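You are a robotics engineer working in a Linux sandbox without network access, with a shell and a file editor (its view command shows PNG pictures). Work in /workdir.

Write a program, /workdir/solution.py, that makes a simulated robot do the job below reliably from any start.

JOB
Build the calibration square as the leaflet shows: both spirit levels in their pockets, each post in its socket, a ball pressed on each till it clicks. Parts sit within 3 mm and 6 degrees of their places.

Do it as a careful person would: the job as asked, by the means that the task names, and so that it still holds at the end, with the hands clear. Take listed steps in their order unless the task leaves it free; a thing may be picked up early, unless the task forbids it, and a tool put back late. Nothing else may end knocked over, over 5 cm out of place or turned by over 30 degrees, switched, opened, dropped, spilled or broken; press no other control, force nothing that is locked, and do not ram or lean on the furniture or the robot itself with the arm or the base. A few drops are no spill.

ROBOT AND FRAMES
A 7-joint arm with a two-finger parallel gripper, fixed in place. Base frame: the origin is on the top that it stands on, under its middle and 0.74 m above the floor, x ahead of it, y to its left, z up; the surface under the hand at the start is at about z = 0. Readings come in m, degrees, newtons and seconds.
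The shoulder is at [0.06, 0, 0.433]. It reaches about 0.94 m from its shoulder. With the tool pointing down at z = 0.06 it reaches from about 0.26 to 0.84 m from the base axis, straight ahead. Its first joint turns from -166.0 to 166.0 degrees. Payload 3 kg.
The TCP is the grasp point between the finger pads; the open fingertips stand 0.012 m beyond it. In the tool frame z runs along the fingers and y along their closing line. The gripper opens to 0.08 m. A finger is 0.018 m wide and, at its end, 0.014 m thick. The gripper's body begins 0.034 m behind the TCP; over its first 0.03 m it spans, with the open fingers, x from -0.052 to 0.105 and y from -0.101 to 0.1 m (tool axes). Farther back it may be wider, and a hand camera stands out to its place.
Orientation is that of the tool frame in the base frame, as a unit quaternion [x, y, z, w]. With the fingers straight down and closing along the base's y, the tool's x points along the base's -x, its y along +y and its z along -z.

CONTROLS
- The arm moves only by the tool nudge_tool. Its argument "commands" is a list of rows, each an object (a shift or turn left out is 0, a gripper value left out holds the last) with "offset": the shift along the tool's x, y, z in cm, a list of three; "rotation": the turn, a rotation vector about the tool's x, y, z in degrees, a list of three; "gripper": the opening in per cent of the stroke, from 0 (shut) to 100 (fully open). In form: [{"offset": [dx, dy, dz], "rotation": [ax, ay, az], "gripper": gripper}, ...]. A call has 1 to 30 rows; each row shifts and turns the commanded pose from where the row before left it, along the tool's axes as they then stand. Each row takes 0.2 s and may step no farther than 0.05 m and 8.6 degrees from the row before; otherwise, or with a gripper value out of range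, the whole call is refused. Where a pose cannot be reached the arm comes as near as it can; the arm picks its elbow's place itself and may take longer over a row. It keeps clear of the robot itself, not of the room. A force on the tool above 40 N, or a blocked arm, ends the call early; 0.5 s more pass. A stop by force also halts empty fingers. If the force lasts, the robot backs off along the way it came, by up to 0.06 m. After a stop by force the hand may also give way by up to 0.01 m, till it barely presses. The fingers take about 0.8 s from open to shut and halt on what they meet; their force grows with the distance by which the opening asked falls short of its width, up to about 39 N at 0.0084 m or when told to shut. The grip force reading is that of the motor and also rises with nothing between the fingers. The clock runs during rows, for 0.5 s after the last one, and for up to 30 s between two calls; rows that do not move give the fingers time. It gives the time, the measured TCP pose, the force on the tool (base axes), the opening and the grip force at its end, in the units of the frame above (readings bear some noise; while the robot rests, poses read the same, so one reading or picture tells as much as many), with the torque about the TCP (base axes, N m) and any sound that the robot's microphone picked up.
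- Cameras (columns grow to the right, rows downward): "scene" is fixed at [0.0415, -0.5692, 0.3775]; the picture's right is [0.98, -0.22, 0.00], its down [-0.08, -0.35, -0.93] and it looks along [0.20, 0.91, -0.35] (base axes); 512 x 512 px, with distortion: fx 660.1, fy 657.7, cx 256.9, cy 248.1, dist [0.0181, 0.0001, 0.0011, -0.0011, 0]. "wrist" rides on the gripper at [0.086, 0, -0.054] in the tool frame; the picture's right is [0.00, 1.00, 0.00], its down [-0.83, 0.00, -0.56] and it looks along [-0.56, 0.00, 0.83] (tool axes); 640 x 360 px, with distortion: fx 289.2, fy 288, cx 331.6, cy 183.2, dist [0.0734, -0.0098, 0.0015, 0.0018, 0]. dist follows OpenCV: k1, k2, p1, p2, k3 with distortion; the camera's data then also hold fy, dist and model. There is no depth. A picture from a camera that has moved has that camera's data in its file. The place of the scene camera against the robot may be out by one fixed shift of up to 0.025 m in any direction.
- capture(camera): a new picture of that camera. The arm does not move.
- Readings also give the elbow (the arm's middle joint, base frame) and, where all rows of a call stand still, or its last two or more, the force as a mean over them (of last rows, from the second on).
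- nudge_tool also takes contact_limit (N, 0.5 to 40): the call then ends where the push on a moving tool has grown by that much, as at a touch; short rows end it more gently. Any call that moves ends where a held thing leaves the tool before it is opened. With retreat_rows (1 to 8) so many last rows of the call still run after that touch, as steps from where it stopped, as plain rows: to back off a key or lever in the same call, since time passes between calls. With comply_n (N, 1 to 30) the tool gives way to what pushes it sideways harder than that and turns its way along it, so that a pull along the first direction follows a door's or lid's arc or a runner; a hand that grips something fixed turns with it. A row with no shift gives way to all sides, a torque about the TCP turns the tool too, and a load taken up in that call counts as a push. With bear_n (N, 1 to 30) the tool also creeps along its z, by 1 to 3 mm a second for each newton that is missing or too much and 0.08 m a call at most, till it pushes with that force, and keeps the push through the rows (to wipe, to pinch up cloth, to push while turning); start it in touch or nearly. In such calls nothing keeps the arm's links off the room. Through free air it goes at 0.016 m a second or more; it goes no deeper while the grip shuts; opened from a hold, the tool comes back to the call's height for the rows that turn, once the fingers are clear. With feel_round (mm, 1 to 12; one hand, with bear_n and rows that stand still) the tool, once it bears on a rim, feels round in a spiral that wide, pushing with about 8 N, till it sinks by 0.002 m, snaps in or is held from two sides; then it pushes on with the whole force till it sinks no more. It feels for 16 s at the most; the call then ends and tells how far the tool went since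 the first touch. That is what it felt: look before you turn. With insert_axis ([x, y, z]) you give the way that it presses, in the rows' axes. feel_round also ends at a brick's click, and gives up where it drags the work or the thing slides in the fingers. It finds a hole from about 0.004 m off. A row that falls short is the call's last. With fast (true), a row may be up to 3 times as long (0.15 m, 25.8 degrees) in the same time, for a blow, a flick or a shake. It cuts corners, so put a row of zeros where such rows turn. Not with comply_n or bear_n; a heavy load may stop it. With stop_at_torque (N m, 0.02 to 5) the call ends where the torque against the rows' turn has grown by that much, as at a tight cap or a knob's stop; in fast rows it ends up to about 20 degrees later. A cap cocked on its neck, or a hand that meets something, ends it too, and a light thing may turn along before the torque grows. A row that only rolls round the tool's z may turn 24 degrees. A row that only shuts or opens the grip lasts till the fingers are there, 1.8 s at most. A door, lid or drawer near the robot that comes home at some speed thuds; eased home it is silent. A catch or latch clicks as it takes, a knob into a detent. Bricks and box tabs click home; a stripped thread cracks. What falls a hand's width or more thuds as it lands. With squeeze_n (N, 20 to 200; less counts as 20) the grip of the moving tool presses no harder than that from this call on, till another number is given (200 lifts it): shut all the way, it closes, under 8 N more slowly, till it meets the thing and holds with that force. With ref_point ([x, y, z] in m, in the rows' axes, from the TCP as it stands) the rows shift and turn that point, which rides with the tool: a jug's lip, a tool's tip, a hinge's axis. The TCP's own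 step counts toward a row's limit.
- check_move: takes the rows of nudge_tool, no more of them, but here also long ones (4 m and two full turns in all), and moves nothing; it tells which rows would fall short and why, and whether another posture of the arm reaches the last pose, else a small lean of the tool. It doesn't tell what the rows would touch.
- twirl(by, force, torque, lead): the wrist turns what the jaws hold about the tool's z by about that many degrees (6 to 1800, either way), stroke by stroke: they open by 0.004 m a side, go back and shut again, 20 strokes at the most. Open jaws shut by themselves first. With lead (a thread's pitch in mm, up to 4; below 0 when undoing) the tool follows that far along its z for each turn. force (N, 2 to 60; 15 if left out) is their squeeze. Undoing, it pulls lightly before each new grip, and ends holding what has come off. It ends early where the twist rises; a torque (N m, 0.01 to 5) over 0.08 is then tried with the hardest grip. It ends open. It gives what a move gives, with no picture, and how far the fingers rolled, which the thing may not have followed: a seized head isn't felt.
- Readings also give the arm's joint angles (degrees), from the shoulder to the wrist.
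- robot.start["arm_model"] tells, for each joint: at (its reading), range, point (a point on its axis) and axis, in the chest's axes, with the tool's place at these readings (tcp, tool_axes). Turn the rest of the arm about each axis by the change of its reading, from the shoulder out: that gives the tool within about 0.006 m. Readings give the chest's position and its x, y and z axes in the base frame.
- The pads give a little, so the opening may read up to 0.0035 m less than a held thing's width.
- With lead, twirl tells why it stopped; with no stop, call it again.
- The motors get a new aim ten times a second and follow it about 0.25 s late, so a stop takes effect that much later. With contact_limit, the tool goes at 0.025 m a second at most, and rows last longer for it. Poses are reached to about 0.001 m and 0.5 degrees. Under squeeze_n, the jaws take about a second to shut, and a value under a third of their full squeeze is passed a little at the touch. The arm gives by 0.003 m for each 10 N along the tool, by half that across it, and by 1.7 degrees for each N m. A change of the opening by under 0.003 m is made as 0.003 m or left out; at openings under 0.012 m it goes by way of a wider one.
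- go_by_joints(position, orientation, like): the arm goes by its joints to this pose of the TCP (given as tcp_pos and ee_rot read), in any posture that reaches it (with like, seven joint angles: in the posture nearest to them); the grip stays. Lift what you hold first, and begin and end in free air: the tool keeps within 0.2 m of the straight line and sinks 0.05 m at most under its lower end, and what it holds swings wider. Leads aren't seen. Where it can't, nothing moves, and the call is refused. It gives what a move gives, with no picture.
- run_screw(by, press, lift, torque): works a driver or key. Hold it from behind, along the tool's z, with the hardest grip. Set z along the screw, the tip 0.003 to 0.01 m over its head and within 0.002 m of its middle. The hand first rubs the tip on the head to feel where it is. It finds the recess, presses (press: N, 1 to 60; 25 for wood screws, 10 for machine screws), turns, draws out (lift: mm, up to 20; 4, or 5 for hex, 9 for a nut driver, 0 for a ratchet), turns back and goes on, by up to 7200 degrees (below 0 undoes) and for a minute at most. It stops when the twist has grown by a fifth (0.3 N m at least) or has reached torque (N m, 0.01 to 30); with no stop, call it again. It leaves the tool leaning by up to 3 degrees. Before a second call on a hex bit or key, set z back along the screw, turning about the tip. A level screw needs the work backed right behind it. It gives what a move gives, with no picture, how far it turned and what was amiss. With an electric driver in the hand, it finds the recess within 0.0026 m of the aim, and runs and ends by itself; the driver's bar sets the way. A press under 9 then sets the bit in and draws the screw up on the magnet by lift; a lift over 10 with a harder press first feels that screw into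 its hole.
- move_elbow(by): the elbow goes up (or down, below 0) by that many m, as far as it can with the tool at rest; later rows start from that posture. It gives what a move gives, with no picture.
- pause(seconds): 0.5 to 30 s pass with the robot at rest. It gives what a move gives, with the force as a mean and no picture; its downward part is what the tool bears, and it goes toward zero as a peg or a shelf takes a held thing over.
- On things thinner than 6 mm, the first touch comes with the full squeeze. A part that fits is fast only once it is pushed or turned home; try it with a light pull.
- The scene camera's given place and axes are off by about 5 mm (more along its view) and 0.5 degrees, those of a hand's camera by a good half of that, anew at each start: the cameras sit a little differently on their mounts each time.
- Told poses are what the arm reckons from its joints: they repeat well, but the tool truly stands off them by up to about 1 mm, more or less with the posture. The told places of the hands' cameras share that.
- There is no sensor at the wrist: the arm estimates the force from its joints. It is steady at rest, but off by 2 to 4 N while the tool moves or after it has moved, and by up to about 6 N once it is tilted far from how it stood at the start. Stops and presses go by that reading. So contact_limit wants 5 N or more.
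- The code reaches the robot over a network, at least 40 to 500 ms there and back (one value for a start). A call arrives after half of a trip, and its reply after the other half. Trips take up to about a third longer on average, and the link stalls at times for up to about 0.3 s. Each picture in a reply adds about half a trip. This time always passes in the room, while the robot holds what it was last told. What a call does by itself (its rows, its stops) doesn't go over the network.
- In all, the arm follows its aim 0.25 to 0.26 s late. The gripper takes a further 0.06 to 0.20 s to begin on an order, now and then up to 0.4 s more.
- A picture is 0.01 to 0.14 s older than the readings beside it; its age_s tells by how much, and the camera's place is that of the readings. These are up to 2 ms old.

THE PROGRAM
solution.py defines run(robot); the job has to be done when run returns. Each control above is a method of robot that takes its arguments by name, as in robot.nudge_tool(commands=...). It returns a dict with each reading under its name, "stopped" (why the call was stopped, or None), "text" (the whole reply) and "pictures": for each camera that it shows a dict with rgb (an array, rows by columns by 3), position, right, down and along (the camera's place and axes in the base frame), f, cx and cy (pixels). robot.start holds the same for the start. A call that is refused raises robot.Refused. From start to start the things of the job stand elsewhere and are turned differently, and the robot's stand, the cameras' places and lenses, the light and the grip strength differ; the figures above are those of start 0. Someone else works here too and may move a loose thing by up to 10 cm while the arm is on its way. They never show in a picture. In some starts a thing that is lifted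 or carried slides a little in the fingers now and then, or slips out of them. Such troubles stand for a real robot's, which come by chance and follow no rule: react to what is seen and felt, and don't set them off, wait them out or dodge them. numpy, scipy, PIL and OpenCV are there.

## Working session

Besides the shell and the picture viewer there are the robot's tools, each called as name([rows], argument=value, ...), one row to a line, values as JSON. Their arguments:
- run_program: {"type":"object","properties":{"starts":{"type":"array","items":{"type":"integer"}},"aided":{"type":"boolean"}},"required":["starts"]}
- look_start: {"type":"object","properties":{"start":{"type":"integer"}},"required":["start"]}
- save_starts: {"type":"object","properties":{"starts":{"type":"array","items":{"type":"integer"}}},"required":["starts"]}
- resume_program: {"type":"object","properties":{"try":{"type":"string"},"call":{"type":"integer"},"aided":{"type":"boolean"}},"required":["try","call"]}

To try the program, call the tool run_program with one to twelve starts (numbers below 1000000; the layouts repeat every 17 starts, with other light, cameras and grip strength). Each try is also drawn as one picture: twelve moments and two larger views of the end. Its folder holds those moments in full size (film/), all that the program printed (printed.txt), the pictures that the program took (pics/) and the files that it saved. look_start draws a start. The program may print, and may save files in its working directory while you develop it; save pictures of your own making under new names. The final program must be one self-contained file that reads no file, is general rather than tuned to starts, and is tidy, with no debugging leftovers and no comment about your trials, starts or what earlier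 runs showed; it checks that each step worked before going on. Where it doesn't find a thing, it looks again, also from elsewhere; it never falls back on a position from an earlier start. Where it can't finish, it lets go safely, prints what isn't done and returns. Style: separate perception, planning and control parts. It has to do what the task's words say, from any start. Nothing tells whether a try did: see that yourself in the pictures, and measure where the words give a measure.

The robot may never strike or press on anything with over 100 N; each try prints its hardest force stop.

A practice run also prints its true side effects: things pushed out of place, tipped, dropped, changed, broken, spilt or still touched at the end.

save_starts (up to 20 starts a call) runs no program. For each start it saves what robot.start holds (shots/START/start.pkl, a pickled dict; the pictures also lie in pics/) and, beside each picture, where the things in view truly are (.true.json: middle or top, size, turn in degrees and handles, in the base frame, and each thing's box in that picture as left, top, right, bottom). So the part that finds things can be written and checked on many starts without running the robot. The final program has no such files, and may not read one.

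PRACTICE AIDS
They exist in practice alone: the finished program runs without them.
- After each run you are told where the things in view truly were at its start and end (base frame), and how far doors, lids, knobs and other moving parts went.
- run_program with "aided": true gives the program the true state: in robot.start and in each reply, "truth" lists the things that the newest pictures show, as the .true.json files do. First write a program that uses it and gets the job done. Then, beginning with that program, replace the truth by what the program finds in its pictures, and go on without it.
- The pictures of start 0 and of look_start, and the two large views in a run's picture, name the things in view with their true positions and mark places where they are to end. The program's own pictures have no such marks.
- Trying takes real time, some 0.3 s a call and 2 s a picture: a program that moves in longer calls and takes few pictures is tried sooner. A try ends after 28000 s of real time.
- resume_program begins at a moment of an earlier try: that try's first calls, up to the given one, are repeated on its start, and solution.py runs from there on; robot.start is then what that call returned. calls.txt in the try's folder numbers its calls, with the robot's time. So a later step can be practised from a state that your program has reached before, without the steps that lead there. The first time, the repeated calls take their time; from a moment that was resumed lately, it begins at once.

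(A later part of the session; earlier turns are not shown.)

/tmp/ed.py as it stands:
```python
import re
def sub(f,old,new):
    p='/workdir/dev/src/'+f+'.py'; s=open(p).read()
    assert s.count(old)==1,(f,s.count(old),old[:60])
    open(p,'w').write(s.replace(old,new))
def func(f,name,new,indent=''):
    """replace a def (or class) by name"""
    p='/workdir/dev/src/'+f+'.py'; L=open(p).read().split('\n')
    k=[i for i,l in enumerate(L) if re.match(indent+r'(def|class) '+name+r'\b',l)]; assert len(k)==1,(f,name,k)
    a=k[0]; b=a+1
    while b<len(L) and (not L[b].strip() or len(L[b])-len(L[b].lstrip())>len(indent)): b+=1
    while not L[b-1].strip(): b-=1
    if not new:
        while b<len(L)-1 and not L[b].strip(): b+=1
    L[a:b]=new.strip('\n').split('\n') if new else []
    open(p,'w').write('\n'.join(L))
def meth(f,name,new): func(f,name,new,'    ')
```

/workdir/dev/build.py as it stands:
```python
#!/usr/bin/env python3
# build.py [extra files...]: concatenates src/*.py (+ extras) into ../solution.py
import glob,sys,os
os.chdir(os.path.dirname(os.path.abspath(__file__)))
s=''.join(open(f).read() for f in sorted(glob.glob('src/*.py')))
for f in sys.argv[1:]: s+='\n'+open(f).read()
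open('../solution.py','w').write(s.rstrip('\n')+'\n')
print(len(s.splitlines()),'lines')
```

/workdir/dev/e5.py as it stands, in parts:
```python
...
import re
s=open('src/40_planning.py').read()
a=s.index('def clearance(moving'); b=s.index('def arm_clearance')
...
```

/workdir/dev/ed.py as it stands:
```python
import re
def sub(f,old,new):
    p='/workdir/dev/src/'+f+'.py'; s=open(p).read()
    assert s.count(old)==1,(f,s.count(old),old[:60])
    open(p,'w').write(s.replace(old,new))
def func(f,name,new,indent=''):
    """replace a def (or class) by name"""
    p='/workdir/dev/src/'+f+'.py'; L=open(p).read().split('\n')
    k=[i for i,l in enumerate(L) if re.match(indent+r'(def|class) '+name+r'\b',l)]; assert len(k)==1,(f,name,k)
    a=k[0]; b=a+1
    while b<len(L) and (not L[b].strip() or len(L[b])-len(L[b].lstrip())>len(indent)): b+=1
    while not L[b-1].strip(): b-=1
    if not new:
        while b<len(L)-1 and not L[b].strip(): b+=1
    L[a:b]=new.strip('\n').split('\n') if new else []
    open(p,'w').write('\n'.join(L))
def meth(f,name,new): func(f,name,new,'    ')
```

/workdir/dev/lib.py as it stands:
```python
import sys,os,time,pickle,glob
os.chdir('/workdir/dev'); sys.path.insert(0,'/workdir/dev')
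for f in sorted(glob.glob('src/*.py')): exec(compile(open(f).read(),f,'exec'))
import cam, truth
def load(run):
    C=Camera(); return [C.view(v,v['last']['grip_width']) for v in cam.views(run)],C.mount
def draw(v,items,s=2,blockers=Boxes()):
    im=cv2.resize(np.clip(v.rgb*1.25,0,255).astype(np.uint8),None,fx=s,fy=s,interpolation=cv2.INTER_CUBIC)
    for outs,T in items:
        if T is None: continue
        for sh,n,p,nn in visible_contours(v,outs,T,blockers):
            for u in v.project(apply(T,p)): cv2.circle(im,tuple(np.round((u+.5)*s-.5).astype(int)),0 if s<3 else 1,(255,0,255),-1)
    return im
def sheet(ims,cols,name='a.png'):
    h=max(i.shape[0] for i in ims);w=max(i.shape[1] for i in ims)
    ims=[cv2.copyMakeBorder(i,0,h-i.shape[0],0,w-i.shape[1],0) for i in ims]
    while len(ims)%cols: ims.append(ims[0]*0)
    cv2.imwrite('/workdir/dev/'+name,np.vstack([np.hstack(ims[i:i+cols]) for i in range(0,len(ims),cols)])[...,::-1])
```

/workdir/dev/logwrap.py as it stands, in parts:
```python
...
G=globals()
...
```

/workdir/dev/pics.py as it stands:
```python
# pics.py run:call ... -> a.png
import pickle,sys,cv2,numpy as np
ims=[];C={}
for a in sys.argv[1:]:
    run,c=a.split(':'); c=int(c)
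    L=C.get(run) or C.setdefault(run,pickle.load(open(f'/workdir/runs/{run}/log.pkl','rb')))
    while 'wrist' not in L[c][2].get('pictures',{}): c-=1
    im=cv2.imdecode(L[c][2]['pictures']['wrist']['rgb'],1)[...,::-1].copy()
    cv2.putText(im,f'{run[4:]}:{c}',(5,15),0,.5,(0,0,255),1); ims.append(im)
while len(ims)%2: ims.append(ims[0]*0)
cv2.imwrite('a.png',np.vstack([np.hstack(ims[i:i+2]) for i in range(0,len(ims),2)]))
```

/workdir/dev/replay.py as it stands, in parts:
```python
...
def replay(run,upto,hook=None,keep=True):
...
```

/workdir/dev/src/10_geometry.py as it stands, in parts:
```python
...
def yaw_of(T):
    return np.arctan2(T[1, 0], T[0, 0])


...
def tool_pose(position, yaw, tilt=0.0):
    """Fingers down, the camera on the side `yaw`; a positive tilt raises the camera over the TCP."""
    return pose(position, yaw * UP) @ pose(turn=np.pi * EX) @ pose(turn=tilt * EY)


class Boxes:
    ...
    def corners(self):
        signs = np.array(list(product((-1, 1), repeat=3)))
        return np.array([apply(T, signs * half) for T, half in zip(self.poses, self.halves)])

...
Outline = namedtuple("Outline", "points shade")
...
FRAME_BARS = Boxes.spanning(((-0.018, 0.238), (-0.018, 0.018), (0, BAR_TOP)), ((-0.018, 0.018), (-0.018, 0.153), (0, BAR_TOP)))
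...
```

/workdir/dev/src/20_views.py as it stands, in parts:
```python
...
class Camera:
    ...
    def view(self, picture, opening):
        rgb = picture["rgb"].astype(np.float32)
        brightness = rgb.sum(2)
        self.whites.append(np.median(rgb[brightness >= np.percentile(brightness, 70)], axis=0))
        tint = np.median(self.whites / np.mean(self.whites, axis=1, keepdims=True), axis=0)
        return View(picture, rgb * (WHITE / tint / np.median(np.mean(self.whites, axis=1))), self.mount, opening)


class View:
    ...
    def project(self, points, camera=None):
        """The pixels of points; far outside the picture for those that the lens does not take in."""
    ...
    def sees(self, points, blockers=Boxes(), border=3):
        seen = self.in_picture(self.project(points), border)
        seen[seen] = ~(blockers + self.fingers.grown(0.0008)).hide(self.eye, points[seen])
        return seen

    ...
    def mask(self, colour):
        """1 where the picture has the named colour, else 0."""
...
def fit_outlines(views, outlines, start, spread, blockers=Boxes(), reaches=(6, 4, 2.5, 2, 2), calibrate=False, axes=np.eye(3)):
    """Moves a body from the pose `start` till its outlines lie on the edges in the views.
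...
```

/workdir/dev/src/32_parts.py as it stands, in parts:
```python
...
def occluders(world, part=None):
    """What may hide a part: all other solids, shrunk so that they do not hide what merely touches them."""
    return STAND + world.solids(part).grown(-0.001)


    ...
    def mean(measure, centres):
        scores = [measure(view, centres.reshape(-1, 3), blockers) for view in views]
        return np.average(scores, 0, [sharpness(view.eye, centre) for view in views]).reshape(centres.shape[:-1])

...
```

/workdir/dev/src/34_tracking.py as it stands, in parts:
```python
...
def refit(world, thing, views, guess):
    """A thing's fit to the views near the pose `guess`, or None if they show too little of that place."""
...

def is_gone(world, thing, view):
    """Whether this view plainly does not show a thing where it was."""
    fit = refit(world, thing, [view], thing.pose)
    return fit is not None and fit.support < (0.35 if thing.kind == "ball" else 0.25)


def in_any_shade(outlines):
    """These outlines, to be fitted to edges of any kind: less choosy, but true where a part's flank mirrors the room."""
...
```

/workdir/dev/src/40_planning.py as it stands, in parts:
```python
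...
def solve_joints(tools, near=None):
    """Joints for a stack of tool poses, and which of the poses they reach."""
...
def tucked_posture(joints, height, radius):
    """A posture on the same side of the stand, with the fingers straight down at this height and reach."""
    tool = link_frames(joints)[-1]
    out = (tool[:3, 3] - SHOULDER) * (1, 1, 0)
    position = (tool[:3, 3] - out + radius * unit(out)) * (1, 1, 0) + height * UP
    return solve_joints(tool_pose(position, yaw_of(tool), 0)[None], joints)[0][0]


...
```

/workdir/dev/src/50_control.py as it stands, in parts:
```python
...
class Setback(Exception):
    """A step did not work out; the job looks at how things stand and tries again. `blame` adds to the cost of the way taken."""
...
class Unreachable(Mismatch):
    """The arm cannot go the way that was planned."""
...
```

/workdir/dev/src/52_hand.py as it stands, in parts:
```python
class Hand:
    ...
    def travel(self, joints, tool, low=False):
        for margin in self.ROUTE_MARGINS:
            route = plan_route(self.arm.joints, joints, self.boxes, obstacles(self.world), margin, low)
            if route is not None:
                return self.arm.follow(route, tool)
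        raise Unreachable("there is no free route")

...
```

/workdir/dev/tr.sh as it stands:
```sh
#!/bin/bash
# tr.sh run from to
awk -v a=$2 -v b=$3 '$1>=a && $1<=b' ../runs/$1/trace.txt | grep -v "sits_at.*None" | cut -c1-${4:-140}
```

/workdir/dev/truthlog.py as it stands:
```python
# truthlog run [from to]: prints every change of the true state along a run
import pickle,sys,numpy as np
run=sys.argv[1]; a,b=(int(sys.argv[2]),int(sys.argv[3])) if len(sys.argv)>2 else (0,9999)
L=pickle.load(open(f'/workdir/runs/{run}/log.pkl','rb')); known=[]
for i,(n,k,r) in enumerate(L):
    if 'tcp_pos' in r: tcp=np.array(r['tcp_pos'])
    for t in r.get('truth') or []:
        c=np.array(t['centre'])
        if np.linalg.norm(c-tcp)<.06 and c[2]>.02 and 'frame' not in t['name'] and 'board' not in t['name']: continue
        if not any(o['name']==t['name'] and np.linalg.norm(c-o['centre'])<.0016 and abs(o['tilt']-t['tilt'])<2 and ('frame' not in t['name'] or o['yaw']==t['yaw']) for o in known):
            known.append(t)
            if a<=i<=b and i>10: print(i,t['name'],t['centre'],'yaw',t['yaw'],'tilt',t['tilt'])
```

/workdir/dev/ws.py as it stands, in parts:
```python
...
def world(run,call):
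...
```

```bash
cd /workdir/dev; python - <<'E'
from ed import *
sub('40_planning','''    return solve_joints(tool_pose(position, yaw_of(tool), 0)[None], joints)[0][0]
''','''    tucked, reached = solve_joints(tool_pose(position, yaw_of(tool))[None], joints)
    return tucked[0] if reached[0] else joints
''')
sub('52_hand','raise Unreachable("there is no free route")','raise Setback("there is no free route")')
E
grep -n "SETBACK" -B3 -A2 ../runs/026_start65/trace.txt | cut -c1-150 | head -16; python truthlog.py 026_start65 0 130 | tail; python - <<'E'
import pickle
L=pickle.load(open('/workdir/runs/026_start65/log.pkl','rb'))
print([ (i,t['centre'],t['yaw']) for i in (5,20,40,60,80) for t in L[i][2].get('truth',[]) if 'frame' in t['name']])
E
```

```text
14-  56 fit_hold sup 1.00 seen 0.72 d [ 0.1 -0.   0.2] turn [-0.1 -0.7 -0.3] 
15-  56 is_gone frame 
16-  56 forget frame 
17:  56 put SETBACK the frame is no longer where it was
18-  61 fit_hold sup 0.96 seen 0.72 d [-0.1  0.  -0.1] turn [-0.1  0.1 -0.2] 
19-  63 fit_hold sup 0.94 seen 0.72 d [-0. -0. -0.] turn [-0.   0.   0.5] 
--
26-  82 fit_hold sup 0.99 seen 0.72 d [ 0.1 -0.   0.1] turn [-0.1 -0.5 -0.2] 
27-  82 is_gone frame 
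28-  82 forget frame 
29:  82 put SETBACK the frame is no longer where it was
30-  87 fit_hold sup 0.97 seen 0.72 d [-0.   0.1 -0.1] turn [-0.1  0.1 -0.3] 
31-  89 fit_hold sup 0.96 seen 0.71 d [-0.  -0.1 -0. ] turn [-0.1 -0.   0.4] 
11 leaflet [0.305, 0.525, 0.133] yaw -3.0 tilt 0
12 post board [0.112, 0.332, 0.01] yaw -11.0 tilt 0
111 spirit level [0.452, 0.22, 0.026] yaw -172.0 tilt 0
[(5, [0.396, 0.281, 0.016], 8.0), (20, [0.396, 0.281, 0.016], 8.0), (40, [0.396, 0.281, 0.016], 8.0), (60, [0.396, 0.281, 0.016], 8.0), (80, [0.396, 0.281, 0.016], 8.0)]
```

```bash
cd /workdir/dev; tr.sh 026_start65 0 100 2>/dev/null || bash tr.sh 026_start65 40 100 | head -32; python pics.py 026_start65:50 026_start65:56 026_start65:76 026_start65:82
```

```text
  51 fit_hold sup 1.00 seen 0.71 d [ 0.  -0.2  0. ] turn [ 0.  -0.1 -0. ] 
  52 track frame n1 sup 0.33 seen 0.81 d [ 0.9 -2.   0.5] turn [0.  0.  0.4] 
  54 fit_hold sup 0.96 seen 0.71 d [ 0. -0.  0.] turn [ 0.2 -0.   0.1] 
  54 track frame n2 sup 0.34 seen 0.80 d [-0.2  0.   0.4] turn [ 0.   0.  -0.1] 
  56 fit_hold sup 1.00 seen 0.72 d [ 0.1 -0.   0.2] turn [-0.1 -0.7 -0.3] 
  56 is_gone frame 
  56 forget frame 
  56 put SETBACK the frame is no longer where it was
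  61 fit_hold sup 0.96 seen 0.72 d [-0.1  0.  -0.1] turn [-0.1  0.1 -0.2] 
  63 fit_hold sup 0.94 seen 0.72 d [-0. -0. -0.] turn [-0.   0.   0.5] 
  65 fit_hold sup 0.95 seen 0.71 d [ 0.1  0.1 -0. ] turn [0.2 0.1 0. ] 
  65 update_world 4 views missing [] (3s)
  77 fit_hold sup 1.00 seen 0.71 d [-0. -0.  0.] turn [0.1 0.1 0.1] 
  78 track frame n1 sup 0.39 seen 0.82 d [ 0.5 -1.4 -0. ] turn [0.  0.  0.1] 
  80 fit_hold sup 1.00 seen 0.71 d [ 0. -0. -0.] turn [ 0.1  0.1 -0. ] 
  80 track frame n2 sup 0.36 seen 0.80 d [ 0.1  0.1 -0. ] turn [ 0.  0. -0.] 
  82 fit_hold sup 0.99 seen 0.72 d [ 0.1 -0.   0.1] turn [-0.1 -0.5 -0.2] 
  82 is_gone frame 
  82 forget frame 
  82 put SETBACK the frame is no longer where it was
  87 fit_hold sup 0.97 seen 0.72 d [-0.   0.1 -0.1] turn [-0.1  0.1 -0.3] 
  89 fit_hold sup 0.96 seen 0.71 d [-0.  -0.1 -0. ] turn [-0.1 -0.   0.4] 
  91 fit_hold sup 0.96 seen 0.71 d [ 0.  0. -0.] turn [0.2 0.1 0.1] 
  91 update_world 4 views missing [] (3s)
```

View /workdir/dev/a.png

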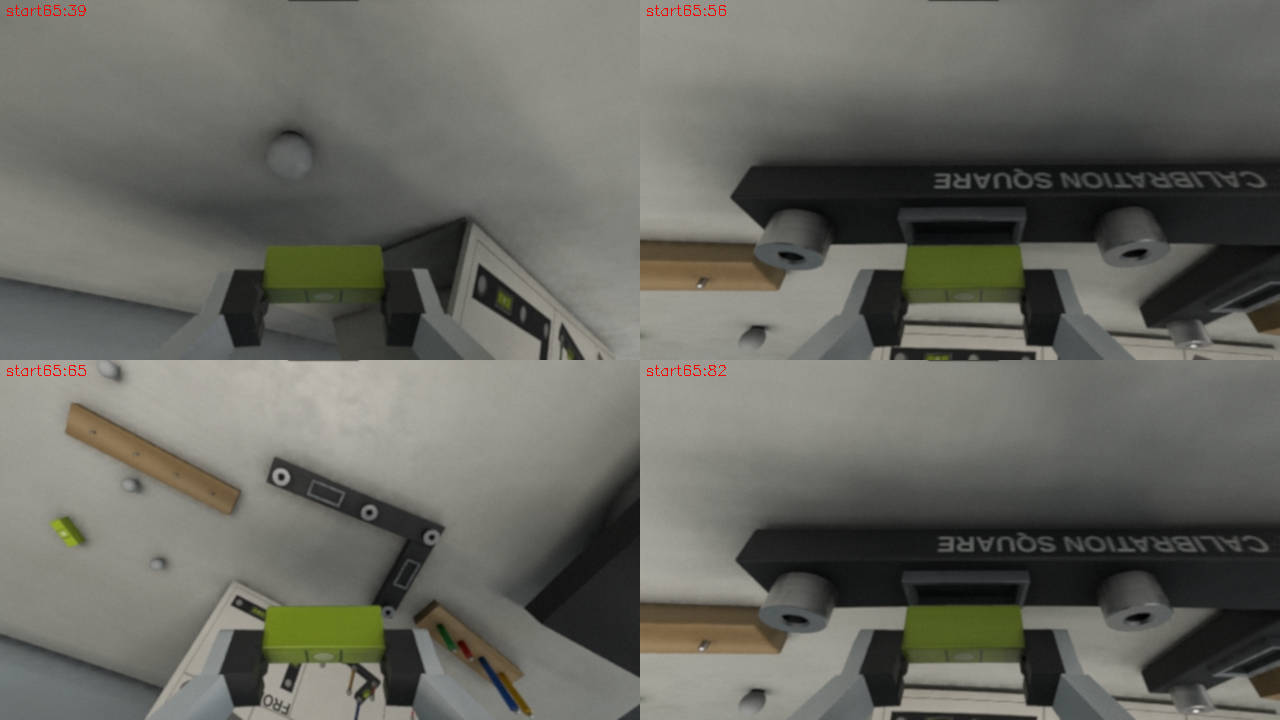

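```bash
cd /workdir/dev; sed -n '/^def make_frame/,/^def make_leaflet/p' src/10_geometry.py; grep -n "^class Outline\|^Outline" -B2 -A12 src/10_geometry.py | head -60; sed -n '/^def visible_contours/,/^def best_views/p' src/20_views.py
```

```text
def make_frame():
    outlines = [Outline(circle(radius, SOCKET_TOP, centre), shade)
                for centre in SOCKETS.values() for radius, shade in ((0.0042, "dark"), (0.011, "light"))]
    outlines += [Outline(POCKET_RIM.at(pocket).corners()[0, 1::2], "light") for pocket in POCKETS]
    sockets = [cylinder_boxes(0.011, BAR_TOP, SOCKET_TOP).at(pose((x, y, 0))) for x, y in SOCKETS.values()]
    return Thing("frame", "frame", "dark", outlines, sum(sockets + [POCKET_RIM.at(pocket) for pocket in POCKETS], FRAME_BARS))


# A board's origin is on the table under its middle; it has four holes or pins in a row.
POST_BOARD_TOP, BALL_BOARD_TOP = 0.02, 0.012
BOARD_STATIONS = (-0.075, -0.025, 0.025, 0.075)


def make_board(name, half_width, top, pin_height):
    plank = Boxes.spanning(((-0.105, 0.105), (-half_width, half_width), (0, top)))
    pins = [cylinder_boxes(0.0022, top, top + pin_height).at(pose((x, 0, 0))) for x in BOARD_STATIONS if pin_height]
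    return Thing(name, "board", "wood", [Outline(plank.corners()[0], "wood")], sum(pins, plank))


# The leaflet's origin is where the middle of its page would meet the table; it leans back toward y and the wall.
LEAFLET_SLOPE, LEAFLET_WIDTH, LEAFLET_START, LEAFLET_END = np.radians(60), 0.42, 0.0075, 0.3045


def make_leaflet():
244-
245-
246:Outline = namedtuple("Outline", "points shade")
247-
248-
249-@dataclass(eq=False)
250-class Thing:
251-    """Something on the table: convex outlines, front ones first, to find it by, and boxes to keep clear of."""
252-    name: str
253-    kind: str
254-    colour: str
255-    outlines: list
256-    body: Boxes
257-    pose: np.ndarray = None
258-    place: object = None
def visible_contours(view, outlines, T, blockers):
    """For each outline of a body at T: its shade, how many contour points it has, and those that show, with normals."""
    covered = []
    for outline in outlines:
        points, normals = contour(view, outline.points, T)
        pixels = view.project(apply(T, points))
        own = np.ones(len(points), bool)
        for corners, outward in covered:
            own &= ((pixels[:, None] - corners) * outward).sum(2).max(1) > 1.0
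        if view.in_picture(pixels).any():
            covered.append((pixels, normals))
        shown = own & view.sees(apply(T, points), blockers)
        yield outline.shade, own.sum(), points[shown], normals[shown]


def fit_outlines(views, outlines, start, spread, blockers=Boxes(), reaches=(6, 4, 2.5, 2, 2), calibrate=False, axes=np.eye(3)):
    """Moves a body from the pose `start` till its outlines lie on the edges in the views.

    `spread` tells how far it may well be from there: shifts along and turns about `axes`. With
    `calibrate` the camera's mount is fitted too. The support is the share of the visible outline
    that has an edge under it; `seen` is the share of the outline that is visible.
    """
    mount = views[0].mount
    scale = np.concatenate([spread, MOUNT_SPREAD if calibrate else np.zeros(6), [0.4]])
    state = np.concatenate([np.zeros(6), mount, [0.0]])
    free = np.flatnonzero(scale)

    def body(s):
        return displaced(start, np.concatenate([axes @ s[:3], axes @ s[3:6]]))

    def misses(s):
        T, error = body(s), pose(s[6:9], s[9:12])
        return np.concatenate([((view.project(apply(T, points), view.told @ error) - found) * normals).sum(1) + s[12]
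                               for view, points, found, normals in edges])

    support = seen = 0.0
    for reach in reaches:
        T, edges, contrasts, total = body(state), [], [], 0
        for view in views:
            rows = []
            for shade, count, points, normals in visible_contours(view, outlines, T, blockers):
                total += count
                if len(points):
                    pixels = view.project(apply(T, points))
                    offsets, contrast = edge_offsets(view, shade, pixels, normals, reach)
                    rows.append((points, pixels + offsets[:, None] * normals, normals))
                    contrasts.append(contrast)
            if rows:
                edges.append((view, *map(np.vstack, zip(*rows))))
        if sum(map(len, contrasts)) < 10:
            return Fit(start, 0.0, 0.0)
        contrast = np.concatenate(contrasts)
        trust = np.clip((contrast - EDGE_CONTRAST / 2) / (2 * EDGE_CONTRAST), 0, 1)
        for _ in range(3):
            miss = misses(state)
            slopes = np.column_stack([(misses(state + 1e-3 * scale[k] * np.eye(13)[k]) - miss) / 1e-3 for k in free])
            weight = trust / (1 + (miss / (reach / 4)) ** 2)
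            normal = slopes.T @ (slopes * weight[:, None]) + np.eye(len(free))
            state[free] -= scale[free] * np.linalg.solve(normal, slopes.T @ (weight * miss) + state[free] / scale[free])
            mount[:] = state[6:12]
        support = float(np.mean((np.abs(misses(state)) < 1.0) & (contrast > EDGE_CONTRAST)))
        seen = len(contrast) / total
    return Fit(body(state), support, seen)
```

```bash
cd /workdir/dev; cat > q2.py <<'E'
import sys,numpy as np,io,contextlib,pickle
import replay as R_
out=[]
def hook(G,R):
    old=G['is_gone']; rng=np.random.default_rng(0)
    def ig(world,thing,view):
        if thing is world.frame:
            def sup(T):
                f=G['refit'](world,thing,[view],T); return np.nan if f is None else f.support
            def dark(T):
                b=G['FRAME_BARS']; P=np.vstack([G['apply'](p,np.array([[x,y,1.] for x in np.linspace(-.9,.9,12) for y in np.linspace(-.9,.9,12)])*h) for p,h in zip(b.poses,b.halves)])
                P=G['apply'](T,P); ok=view.sees(P,G['occluders'](world,thing)); u=view.project(P[ok]).round().astype(int)
                return view.mask('dark')[u[:,1],u[:,0]].mean() if ok.sum()>10 else np.nan
            a=rng.uniform(0,6.3); d=rng.uniform(.02,.1); T=G['displaced'](thing.pose,np.array([d*np.cos(a),d*np.sin(a),0,0,0,rng.normal()*.1]))
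            out.append((sup(thing.pose),dark(thing.pose),sup(T),dark(T)))
        return old(world,thing,view)
    G['is_gone']=ig
for run,upto in [(a.split(':')[0],int(a.split(':')[1])) for a in sys.argv[2:]]:
    with contextlib.redirect_stdout(io.StringIO()): R_.replay(run,upto,hook,keep=False)
pickle.dump(out,open(sys.argv[1],'wb'))
E
(OMP_NUM_THREADS=1 python q2.py /tmp/a.pkl 026_start65:300 026_start66:250 026_start67:300 &  OMP_NUM_THREADS=1 python q2.py /tmp/b.pkl 026_start69:280 026_start73:300 026_start74:300; wait); python - <<'E'
import pickle,numpy as np
A=np.array(pickle.load(open('/tmp/a.pkl','rb'))+pickle.load(open('/tmp/b.pkl','rb')))
print(len(A),np.isnan(A).sum(0)); print(np.nanpercentile(A,[0,2,10,50,90,98,100],axis=0).round(2).T)
E
```

```text
Traceback (most recent call last):
  File "/workdir/dev/q2.py", line 19, in <module>
    with contextlib.redirect_stdout(io.StringIO()): R_.replay(run,upto,hook,keep=False)
                                                    ~~~~~~~~~^^^^^^^^^^^^^^^^^^^^^^^^^^
  File "/workdir/dev/replay.py", line 32, in replay
    try: J.run()
         ~~~~~^^
  File "sol", line 2223, in run
  File "sol", line 2192, in build
  File "sol", line 2166, in work_at
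  File "sol", line 2181, in attempt
  File "sol", line 2025, in put
  File "sol", line 1967, in _arrive
  File "sol", line 1955, in _expect
  File "/workdir/dev/q2.py", line 15, in ig
    out.append((sup(thing.pose),dark(thing.pose),sup(T),dark(T)))
                                ~~~~^^^^^^^^^^^^
  File "/workdir/dev/q2.py", line 13, in dark
    return view.mask('dark')[u[:,1],u[:,0]].mean() if ok.sum()>10 else np.nan
           ~~~~~~~~~^^^^^^^^
  File "sol", line 555, in mask
KeyError: 'dark'
Traceback (most recent call last):
  File "/workdir/dev/q2.py", line 19, in <module>
    with contextlib.redirect_stdout(io.StringIO()): R_.replay(run,upto,hook,keep=False)
                                                    ~~~~~~~~~^^^^^^^^^^^^^^^^^^^^^^^^^^
  File "/workdir/dev/replay.py", line 32, in replay
    try: J.run()
         ~~~~~^^
  File "sol", line 2223, in run
  File "sol", line 2192, in build
  File "sol", line 2166, in work_at
  File "sol", line 2181, in attempt
  File "sol", line 2025, in put
  File "sol", line 1967, in _arrive
  File "sol", line 1955, in _expect
  File "/workdir/dev/q2.py", line 15, in ig
    out.append((sup(thing.pose),dark(thing.pose),sup(T),dark(T)))
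                                ~~~~^^^^^^^^^^^^
  File "/workdir/dev/q2.py", line 13, in dark
    return view.mask('dark')[u[:,1],u[:,0]].mean() if ok.sum()>10 else np.nan
           ~~~~~~~~~^^^^^^^^
  File "sol", line 555, in mask
KeyError: 'dark'
Traceback (most recent call last):
  File "<stdin>", line 2, in <module>
FileNotFoundError: [Errno 2] No such file or directory: '/tmp/a.pkl'
```

```bash
cd /workdir/dev; sed -n '1,125p' src/20_views.py; sed -n '/^def find_frame/,/^def find_leaflet/p' src/30_finding.py
```

```text
# =============================================================================================
# Perception
# =============================================================================================

WHITE = 160.0
# The least and the most hue, in degrees, and saturation of each colour.
COLOURS = {"red": (-12, 20, 0.43, 1), "yellow": (36, 56, 0.56, 1), "lime": (58, 86, 0.17, 1), "green": (95, 160, 0.4, 1),
           "blue": (203, 235, 0.43, 1), "wood": (20, 44, 0.2, 0.58)}
SHADES = {
    "light": lambda r, g, b: (r + g + b) / 3,
    "dark": lambda r, g, b: -(r + g + b) / 3,
    "red": lambda r, g, b: r - 1.3 * g + 0.3 * b,
    "green": lambda r, g, b: g - np.maximum(r, b),
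    "blue": lambda r, g, b: b - (r + g) / 2,
    "yellow": lambda r, g, b: np.maximum(np.minimum((r + g) / 2, 3 * r - 2.4 * g) - 1.5 * b, 0),
    "lime": lambda r, g, b: g - b,
    "wood": lambda r, g, b: r - b,
}
MOUNT_SPREAD = np.array([0.004] * 3 + [0.007] * 3)
EDGE_CONTRAST = 3.5

Fit = namedtuple("Fit", "pose support seen")


class Camera:
    """What the pictures tell of the wrist camera: its error on its mount, and the colour it gives to the table."""

    def __init__(self):
        self.mount = np.zeros(6)
        self.whites = []

    def view(self, picture, opening):
        rgb = picture["rgb"].astype(np.float32)
        brightness = rgb.sum(2)
        self.whites.append(np.median(rgb[brightness >= np.percentile(brightness, 70)], axis=0))
        tint = np.median(self.whites / np.mean(self.whites, axis=1, keepdims=True), axis=0)
        return View(picture, rgb * (WHITE / tint / np.median(np.mean(self.whites, axis=1))), self.mount, opening)


class View:
    """One picture of the wrist camera, in colours that make the table a neutral grey."""

    def __init__(self, picture, rgb, mount, opening):
        self.rgb = rgb.astype(np.float32)
        self.told = np.eye(4)
        self.told[:3, :3] = np.column_stack([picture[axis] for axis in ("right", "down", "along")])
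        self.told[:3, 3] = picture["position"]
        self.focal = np.array([picture["f"], picture.get("fy", picture["f"])])
        self.centre = np.array([picture["cx"], picture["cy"]])
        self.dist = np.asarray(picture.get("dist", np.zeros(5)), float)
        self.size = np.array(self.rgb.shape[1::-1])
        self.mount = mount
        self.tool = self.told @ inverse(CAMERA_IN_TOOL)
        self.fingers = finger_boxes(opening).at(self.tool)
        self.shades = {}

    @property
    def camera(self):
        return self.told @ pose(self.mount[:3], self.mount[3:])

    @property
    def eye(self):
        return self.camera[:3, 3]

    def from_tool(self, tool):
        """What the camera would take in with the tool at another pose; it has no picture of its own."""
        view = copy(self)
        view.tool, view.told, view.fingers = tool, tool @ CAMERA_IN_TOOL, self.fingers.at(tool @ inverse(self.tool))
        return view

    def past(self, hold):
        """This view, with a held part counted among what hides the table."""
        view = copy(self)
        view.fingers = self.fingers + (hold.body.at(self.tool) if hold else Boxes())
        return view

    def project(self, points, camera=None):
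        """The pixels of points; far outside the picture for those that the lens does not take in."""
        camera = self.camera if camera is None else camera
        local = (points - camera[:3, 3]) @ camera[:3, :3]
        depth = np.maximum(local[..., 2], 1e-3)
        x, y = np.clip(local[..., 0] / depth, -1.6, 1.6), np.clip(local[..., 1] / depth, -1.6, 1.6)
        k1, k2, p1, p2, k3 = self.dist
        r2 = x * x + y * y
        radial = 1 + r2 * (k1 + r2 * (k2 + r2 * k3))
        bent = np.stack([x * radial + 2 * p1 * x * y + p2 * (r2 + 2 * x * x),
                         y * radial + p1 * (r2 + 2 * y * y) + 2 * p2 * x * y], axis=-1)
        return np.where(local[..., 2:] > 1e-3, bent * self.focal + self.centre, -1e3)

    def rays(self, pixels):
        matrix = np.array([[self.focal[0], 0, self.centre[0]], [0, self.focal[1], self.centre[1]], [0, 0, 1]])
        flat = cv2.undistortPoints(np.asarray(pixels, float).reshape(-1, 1, 2), matrix, self.dist).reshape(-1, 2)
        return unit(np.column_stack([flat, np.ones(len(flat))]) @ self.camera[:3, :3].T)

    def on_plane(self, pixels, z):
        rays, eye = self.rays(pixels), self.eye
        return eye + rays * ((z - eye[2]) / np.minimum(rays[:, 2], -1e-3))[:, None]

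    def in_picture(self, pixels, border=3):
        return ((pixels > border) & (pixels < self.size - 1 - border)).all(-1)

    def sees(self, points, blockers=Boxes(), border=3):
        seen = self.in_picture(self.project(points), border)
        seen[seen] = ~(blockers + self.fingers.grown(0.0008)).hide(self.eye, points[seen])
        return seen

    def shade(self, name):
        """A grey picture in which things of the named kind are brighter than what surrounds them."""
        if name not in self.shades:
            self.shades[name] = SHADES[name](*np.moveaxis(self.rgb, 2, 0)).astype(np.float32)
        return self.shades[name]

    def mask(self, colour):
        """1 where the picture has the named colour, else 0."""
        if ("mask", colour) not in self.shades:
            hue, saturation, value = cv2.split(cv2.cvtColor(cv2.GaussianBlur(self.rgb, (0, 0), 0.7), cv2.COLOR_RGB2HSV))
            first, last, palest, deepest = COLOURS[colour]
            match = ((hue - first) % 360 < last - first) & (saturation > palest) & (saturation <= deepest)
            self.shades["mask", colour] = (match & (value > 0.13 * WHITE)).astype(np.float32)
        return self.shades["mask", colour]


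def best_fit(fits):
    return max(fits, key=lambda fit: fit.support)

def find_frame(world, views, calibrate):
    """Finds the dark L and, with `calibrate`, from its sockets the camera's true place on its mount."""
    mount, former_mount = views[0].mount, views[0].mount.copy()
    if calibrate:
        mount[:] = 0
    grid, blockers = ground_grid((0.3, 0), 0.8, 0.004, BAR_TOP), world.tall_solids()
    darkness, weights = mosaic(views, lambda view: np.clip(np.log(0.9 * WHITE / (view.shade("light") + 1)), 0, 1), grid, blockers)
    guess, lead = best_placement(darkness, weights, grid, FRAME_BARS)
    if lead > 0.3:
        bars = [Outline(corners, "dark") for corners in FRAME_BARS.corners()]
        rough = fit_outlines(views, bars, guess, [0.01, 0.01, 0, 0, 0, 0.05], blockers, (8, 6, 4), calibrate)
        fit = fit_outlines(views, world.frame.outlines, rough.pose, [0.005, 0.005, 0.0005, 0, 0, 0.03], blockers, (5, 4, 3, 2, 2), calibrate)
        if fit.support > (0.55 if calibrate else 0.4):
            world.frame.pose = fit.pose
            return
    mount[:] = former_mount


def find_boards(world, views):
    """Finds the two wooden boards and tells them apart by their sizes."""
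    grid, blockers = ground_grid(world.frame.pose[:3, 3], 0.8, 0.004, 0.014), STAND + world.solids(world.post_board, world.ball_board)
    wood, weights = mosaic(views, lambda view: view.mask("wood"), grid, world.tall_solids())
    boards, footprint = (world.post_board, world.ball_board), Boxes([pose()], [(0.105, 0.023, 0.01)])
    for board in boards:
        board.pose = None
    for _ in boards:
        guess, lead = best_placement(wood, weights, grid, footprint)
        if lead < 0.45:
            return
        wood[footprint.at(guess).distance(grid.reshape(-1, 3)).reshape(wood.shape) < 0.015] = 0
        fits = {board: fit_outlines(views, board.outlines, guess, [0.01, 0.01, 0, 0, 0, 0.05], blockers, (8, 6, 4, 3, 2))
                for board in boards if board.pose is None}
        board = max(fits, key=lambda option: fits[option].support)
        if fits[board].support > 0.4:
            board.pose = fits[board].pose


def meeting_points(eye_a, rays_a, eye_b, rays_b):
    """Where pairs of rays come nearest to each other, and by how much they miss; without end if nearly parallel."""
    cosine, apart = (rays_a * rays_b).sum(-1), eye_b - eye_a
    along_a, along_b, sine2 = rays_a @ apart, rays_b @ apart, np.maximum(1 - cosine ** 2, 1e-9)
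    near_a = eye_a + rays_a * ((along_a - cosine * along_b) / sine2)[..., None]
    near_b = eye_b + rays_b * ((cosine * along_a - along_b) / sine2)[..., None]
    return (near_a + near_b) / 2, np.where(sine2 > 0.12 ** 2, np.linalg.norm(near_a - near_b, axis=-1), np.inf)


def raised_features(views):
    """The places of features that two views share and that stand well above the table: mostly the leaflet's print."""
    sift, features, found = cv2.SIFT_create(1200), [], [np.zeros((0, 3))]
    for view in views:
        keys, descriptors = sift.detectAndCompute(np.clip(view.shade("light"), 0, 255).astype(np.uint8), None)
        if len(keys) > 2:
            features.append((view.eye, view.rays([key.pt for key in keys]), descriptors))
    for (eye_a, rays_a, marks_a), (eye_b, rays_b, marks_b) in combinations(features, 2):
        pairs = np.array([(best.queryIdx, best.trainIdx) for best, second in cv2.BFMatcher().knnMatch(marks_a, marks_b, 2)
                          if best.distance < 0.8 * second.distance], int).reshape(-1, 2)
        points, miss = meeting_points(eye_a, rays_a[pairs[:, 0]], eye_b, rays_b[pairs[:, 1]])
        found.append(points[(miss < 0.002) & (points[:, 2] > 0.04) & (points[:, 2] < 0.27)])
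    return np.vstack(found)


def find_leaflet(world, views):
```

```bash
cd /workdir/dev; python - <<'E'
s=open('q2.py').read()
a=s.index("                b=G['FRAME_BARS']"); b=s.index("            a=rng")
s=s[:a]+"""                bars=[G['Outline'](c,'dark') for c in G['FRAME_BARS'].corners()]
                f=G['fit_outlines']([view],bars,T,[0.004, 0.004, 0.0003, 0, 0, 0.03],G['occluders'](world,thing),(5,3,2)); return f.support if f.seen>0.2 else np.nan
"""+s[b:]
open('q2.py','w').write(s)
E
(OMP_NUM_THREADS=1 python q2.py /tmp/a.pkl 026_start65:300 026_start66:250 026_start67:300 2>&1 | tail -2 &  OMP_NUM_THREADS=1 python q2.py /tmp/b.pkl 026_start69:280 026_start73:300 026_start74:300 2>&1 | tail -2; wait); python - <<'E'
import pickle,numpy as np
A=np.array(pickle.load(open('/tmp/a.pkl','rb'))+pickle.load(open('/tmp/b.pkl','rb')))
print(len(A),np.isnan(A).sum(0)); print(np.nanpercentile(A,[0,2,10,50,90,98,100],axis=0).round(2).T); print(A[np.argsort(A[:,0])[:8],:2].round(2).T)
E
```

```text
159 [37 10 58 14]
[[0.22 0.32 0.38 0.73 0.86 0.95 0.95]
 [0.31 0.44 0.57 0.81 0.97 1.   1.  ]
 [0.   0.   0.02 0.07 0.16 0.18 0.21]
 [0.   0.   0.01 0.07 0.2  0.25 0.32]]
[[0.22 0.23 0.32 0.32 0.34 0.34 0.34 0.35]
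 [0.7  0.7  0.89 0.89 0.7  0.66 0.71 0.64]]
```

```bash
cd /workdir/dev; grep -n "FRAME_BARS\|^Outline" src/*.py | cut -c1-140; python - <<'E'
from ed import *
sub('30_finding','''        bars = [Outline(corners, "dark") for corners in FRAME_BARS.corners()]
        rough = fit_outlines(views, bars, guess,''','''        rough = fit_outlines(views, BAR_OUTLINES, guess,''')
func('34_tracking','is_gone','''def is_gone(world, thing, view):
    """Whether this view plainly does not show a thing where it was. At a flat angle, the frame's bars show better than its sockets."""
    fit = refit(world, thing, [view], thing.pose)
    if fit is None or fit.support >= (0.35 if thing.kind == "ball" else 0.25):
        return False
    return thing is not world.frame or fit_outlines([view], BAR_OUTLINES, thing.pose, [0.003, 0.003, 0, 0, 0, 0.02], occluders(world, thing)).support < 0.4
''')
E
sed -n '/^FRAME_BARS/,+3p' src/10_geometry.py
```

```text
src/10_geometry.py:246:Outline = namedtuple("Outline", "points shade")
src/10_geometry.py:276:FRAME_BARS = Boxes.spanning(((-0.018, 0.238), (-0.018, 0.018), (0, BAR_TOP)), ((-0.018, 0.018), (-0.018, 0.153), (0, 
src/10_geometry.py:285:    return Thing("frame", "frame", "dark", outlines, sum(sockets + [POCKET_RIM.at(pocket) for pocket in POCKETS], FRA
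src/30_finding.py:49:    guess, lead = best_placement(darkness, weights, grid, FRAME_BARS)
src/30_finding.py:51:        bars = [Outline(corners, "dark") for corners in FRAME_BARS.corners()]
src/32_parts.py:241:    before_dark = (STAND + FRAME_BARS.at(world.frame.pose) + view.fingers).grown(0.001).hide(view.eye, points + 0.05 * r
FRAME_BARS = Boxes.spanning(((-0.018, 0.238), (-0.018, 0.018), (0, BAR_TOP)), ((-0.018, 0.018), (-0.018, 0.153), (0, BAR_TOP)))
POCKET_RIM = Boxes.spanning(((-0.0235, 0.0235), (-0.011, 0.011), (0, RIM_TOP - BAR_TOP)))
```

```bash
cd /workdir/dev; python - <<'E'
from ed import *
sub('10_geometry','''POCKET_RIM = Boxes''','''BAR_OUTLINES = [Outline(corners, "dark") for corners in FRAME_BARS.corners()]
POCKET_RIM = Boxes''')
E
OMP_NUM_THREADS=1 python tw.py 2>&1 | tail -20 | cut -c1-200; python build.py logwrap.py
```

```text
   ball on the blue post: c0.6 t-8 o27 r8 | c29.6 t20 o26 r19 STAGE lean 79 (22s)
   ball on the blue post: c1.9 t-30 o27 r30 | c2.7 t47 o26 r47 STAGE lean 2 (15s)  total 60s
6 missing ['leaflet', 'ball board']
   level in the short arm: c2.3 t25 o23 r30 | c1.7 t25 o22 r24  (4s)  total 17s
7 missing []
   yellow post: c4.0 t20 o20 r20 | c0.3 t20 o19 r19  (1s)  total 13s
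8 missing []
   yellow post: c3.1 t30 o20 r30 | c0.8 t30 o19 r30  (1s)  total 12s
9 missing ['leaflet', 'ball board']  total 14s
10 missing []
   yellow post: c4.2 t-20 o20 r20 | c0.6 t-20 o19 r20  (1s)  total 15s
11 missing []  total 13s
12 missing []  total 15s
13 missing ['leaflet', 'post board', 'ball board']  total 11s
14 missing []
   level in the short arm: c2.5 t-20 o48 r20 | c1.8 t-20 o47 r19  (1s)  total 13s
15 missing []
   level in the short arm: c3.6 t-8 o48 r8 | c1.7 t-8 o47 r30  (6s)
   red post: c2.8 t15 o20 r15 | c0.7 t15 o19 r30  (2s)  total 18s
16 missing []  total 12s
2296 lines
```

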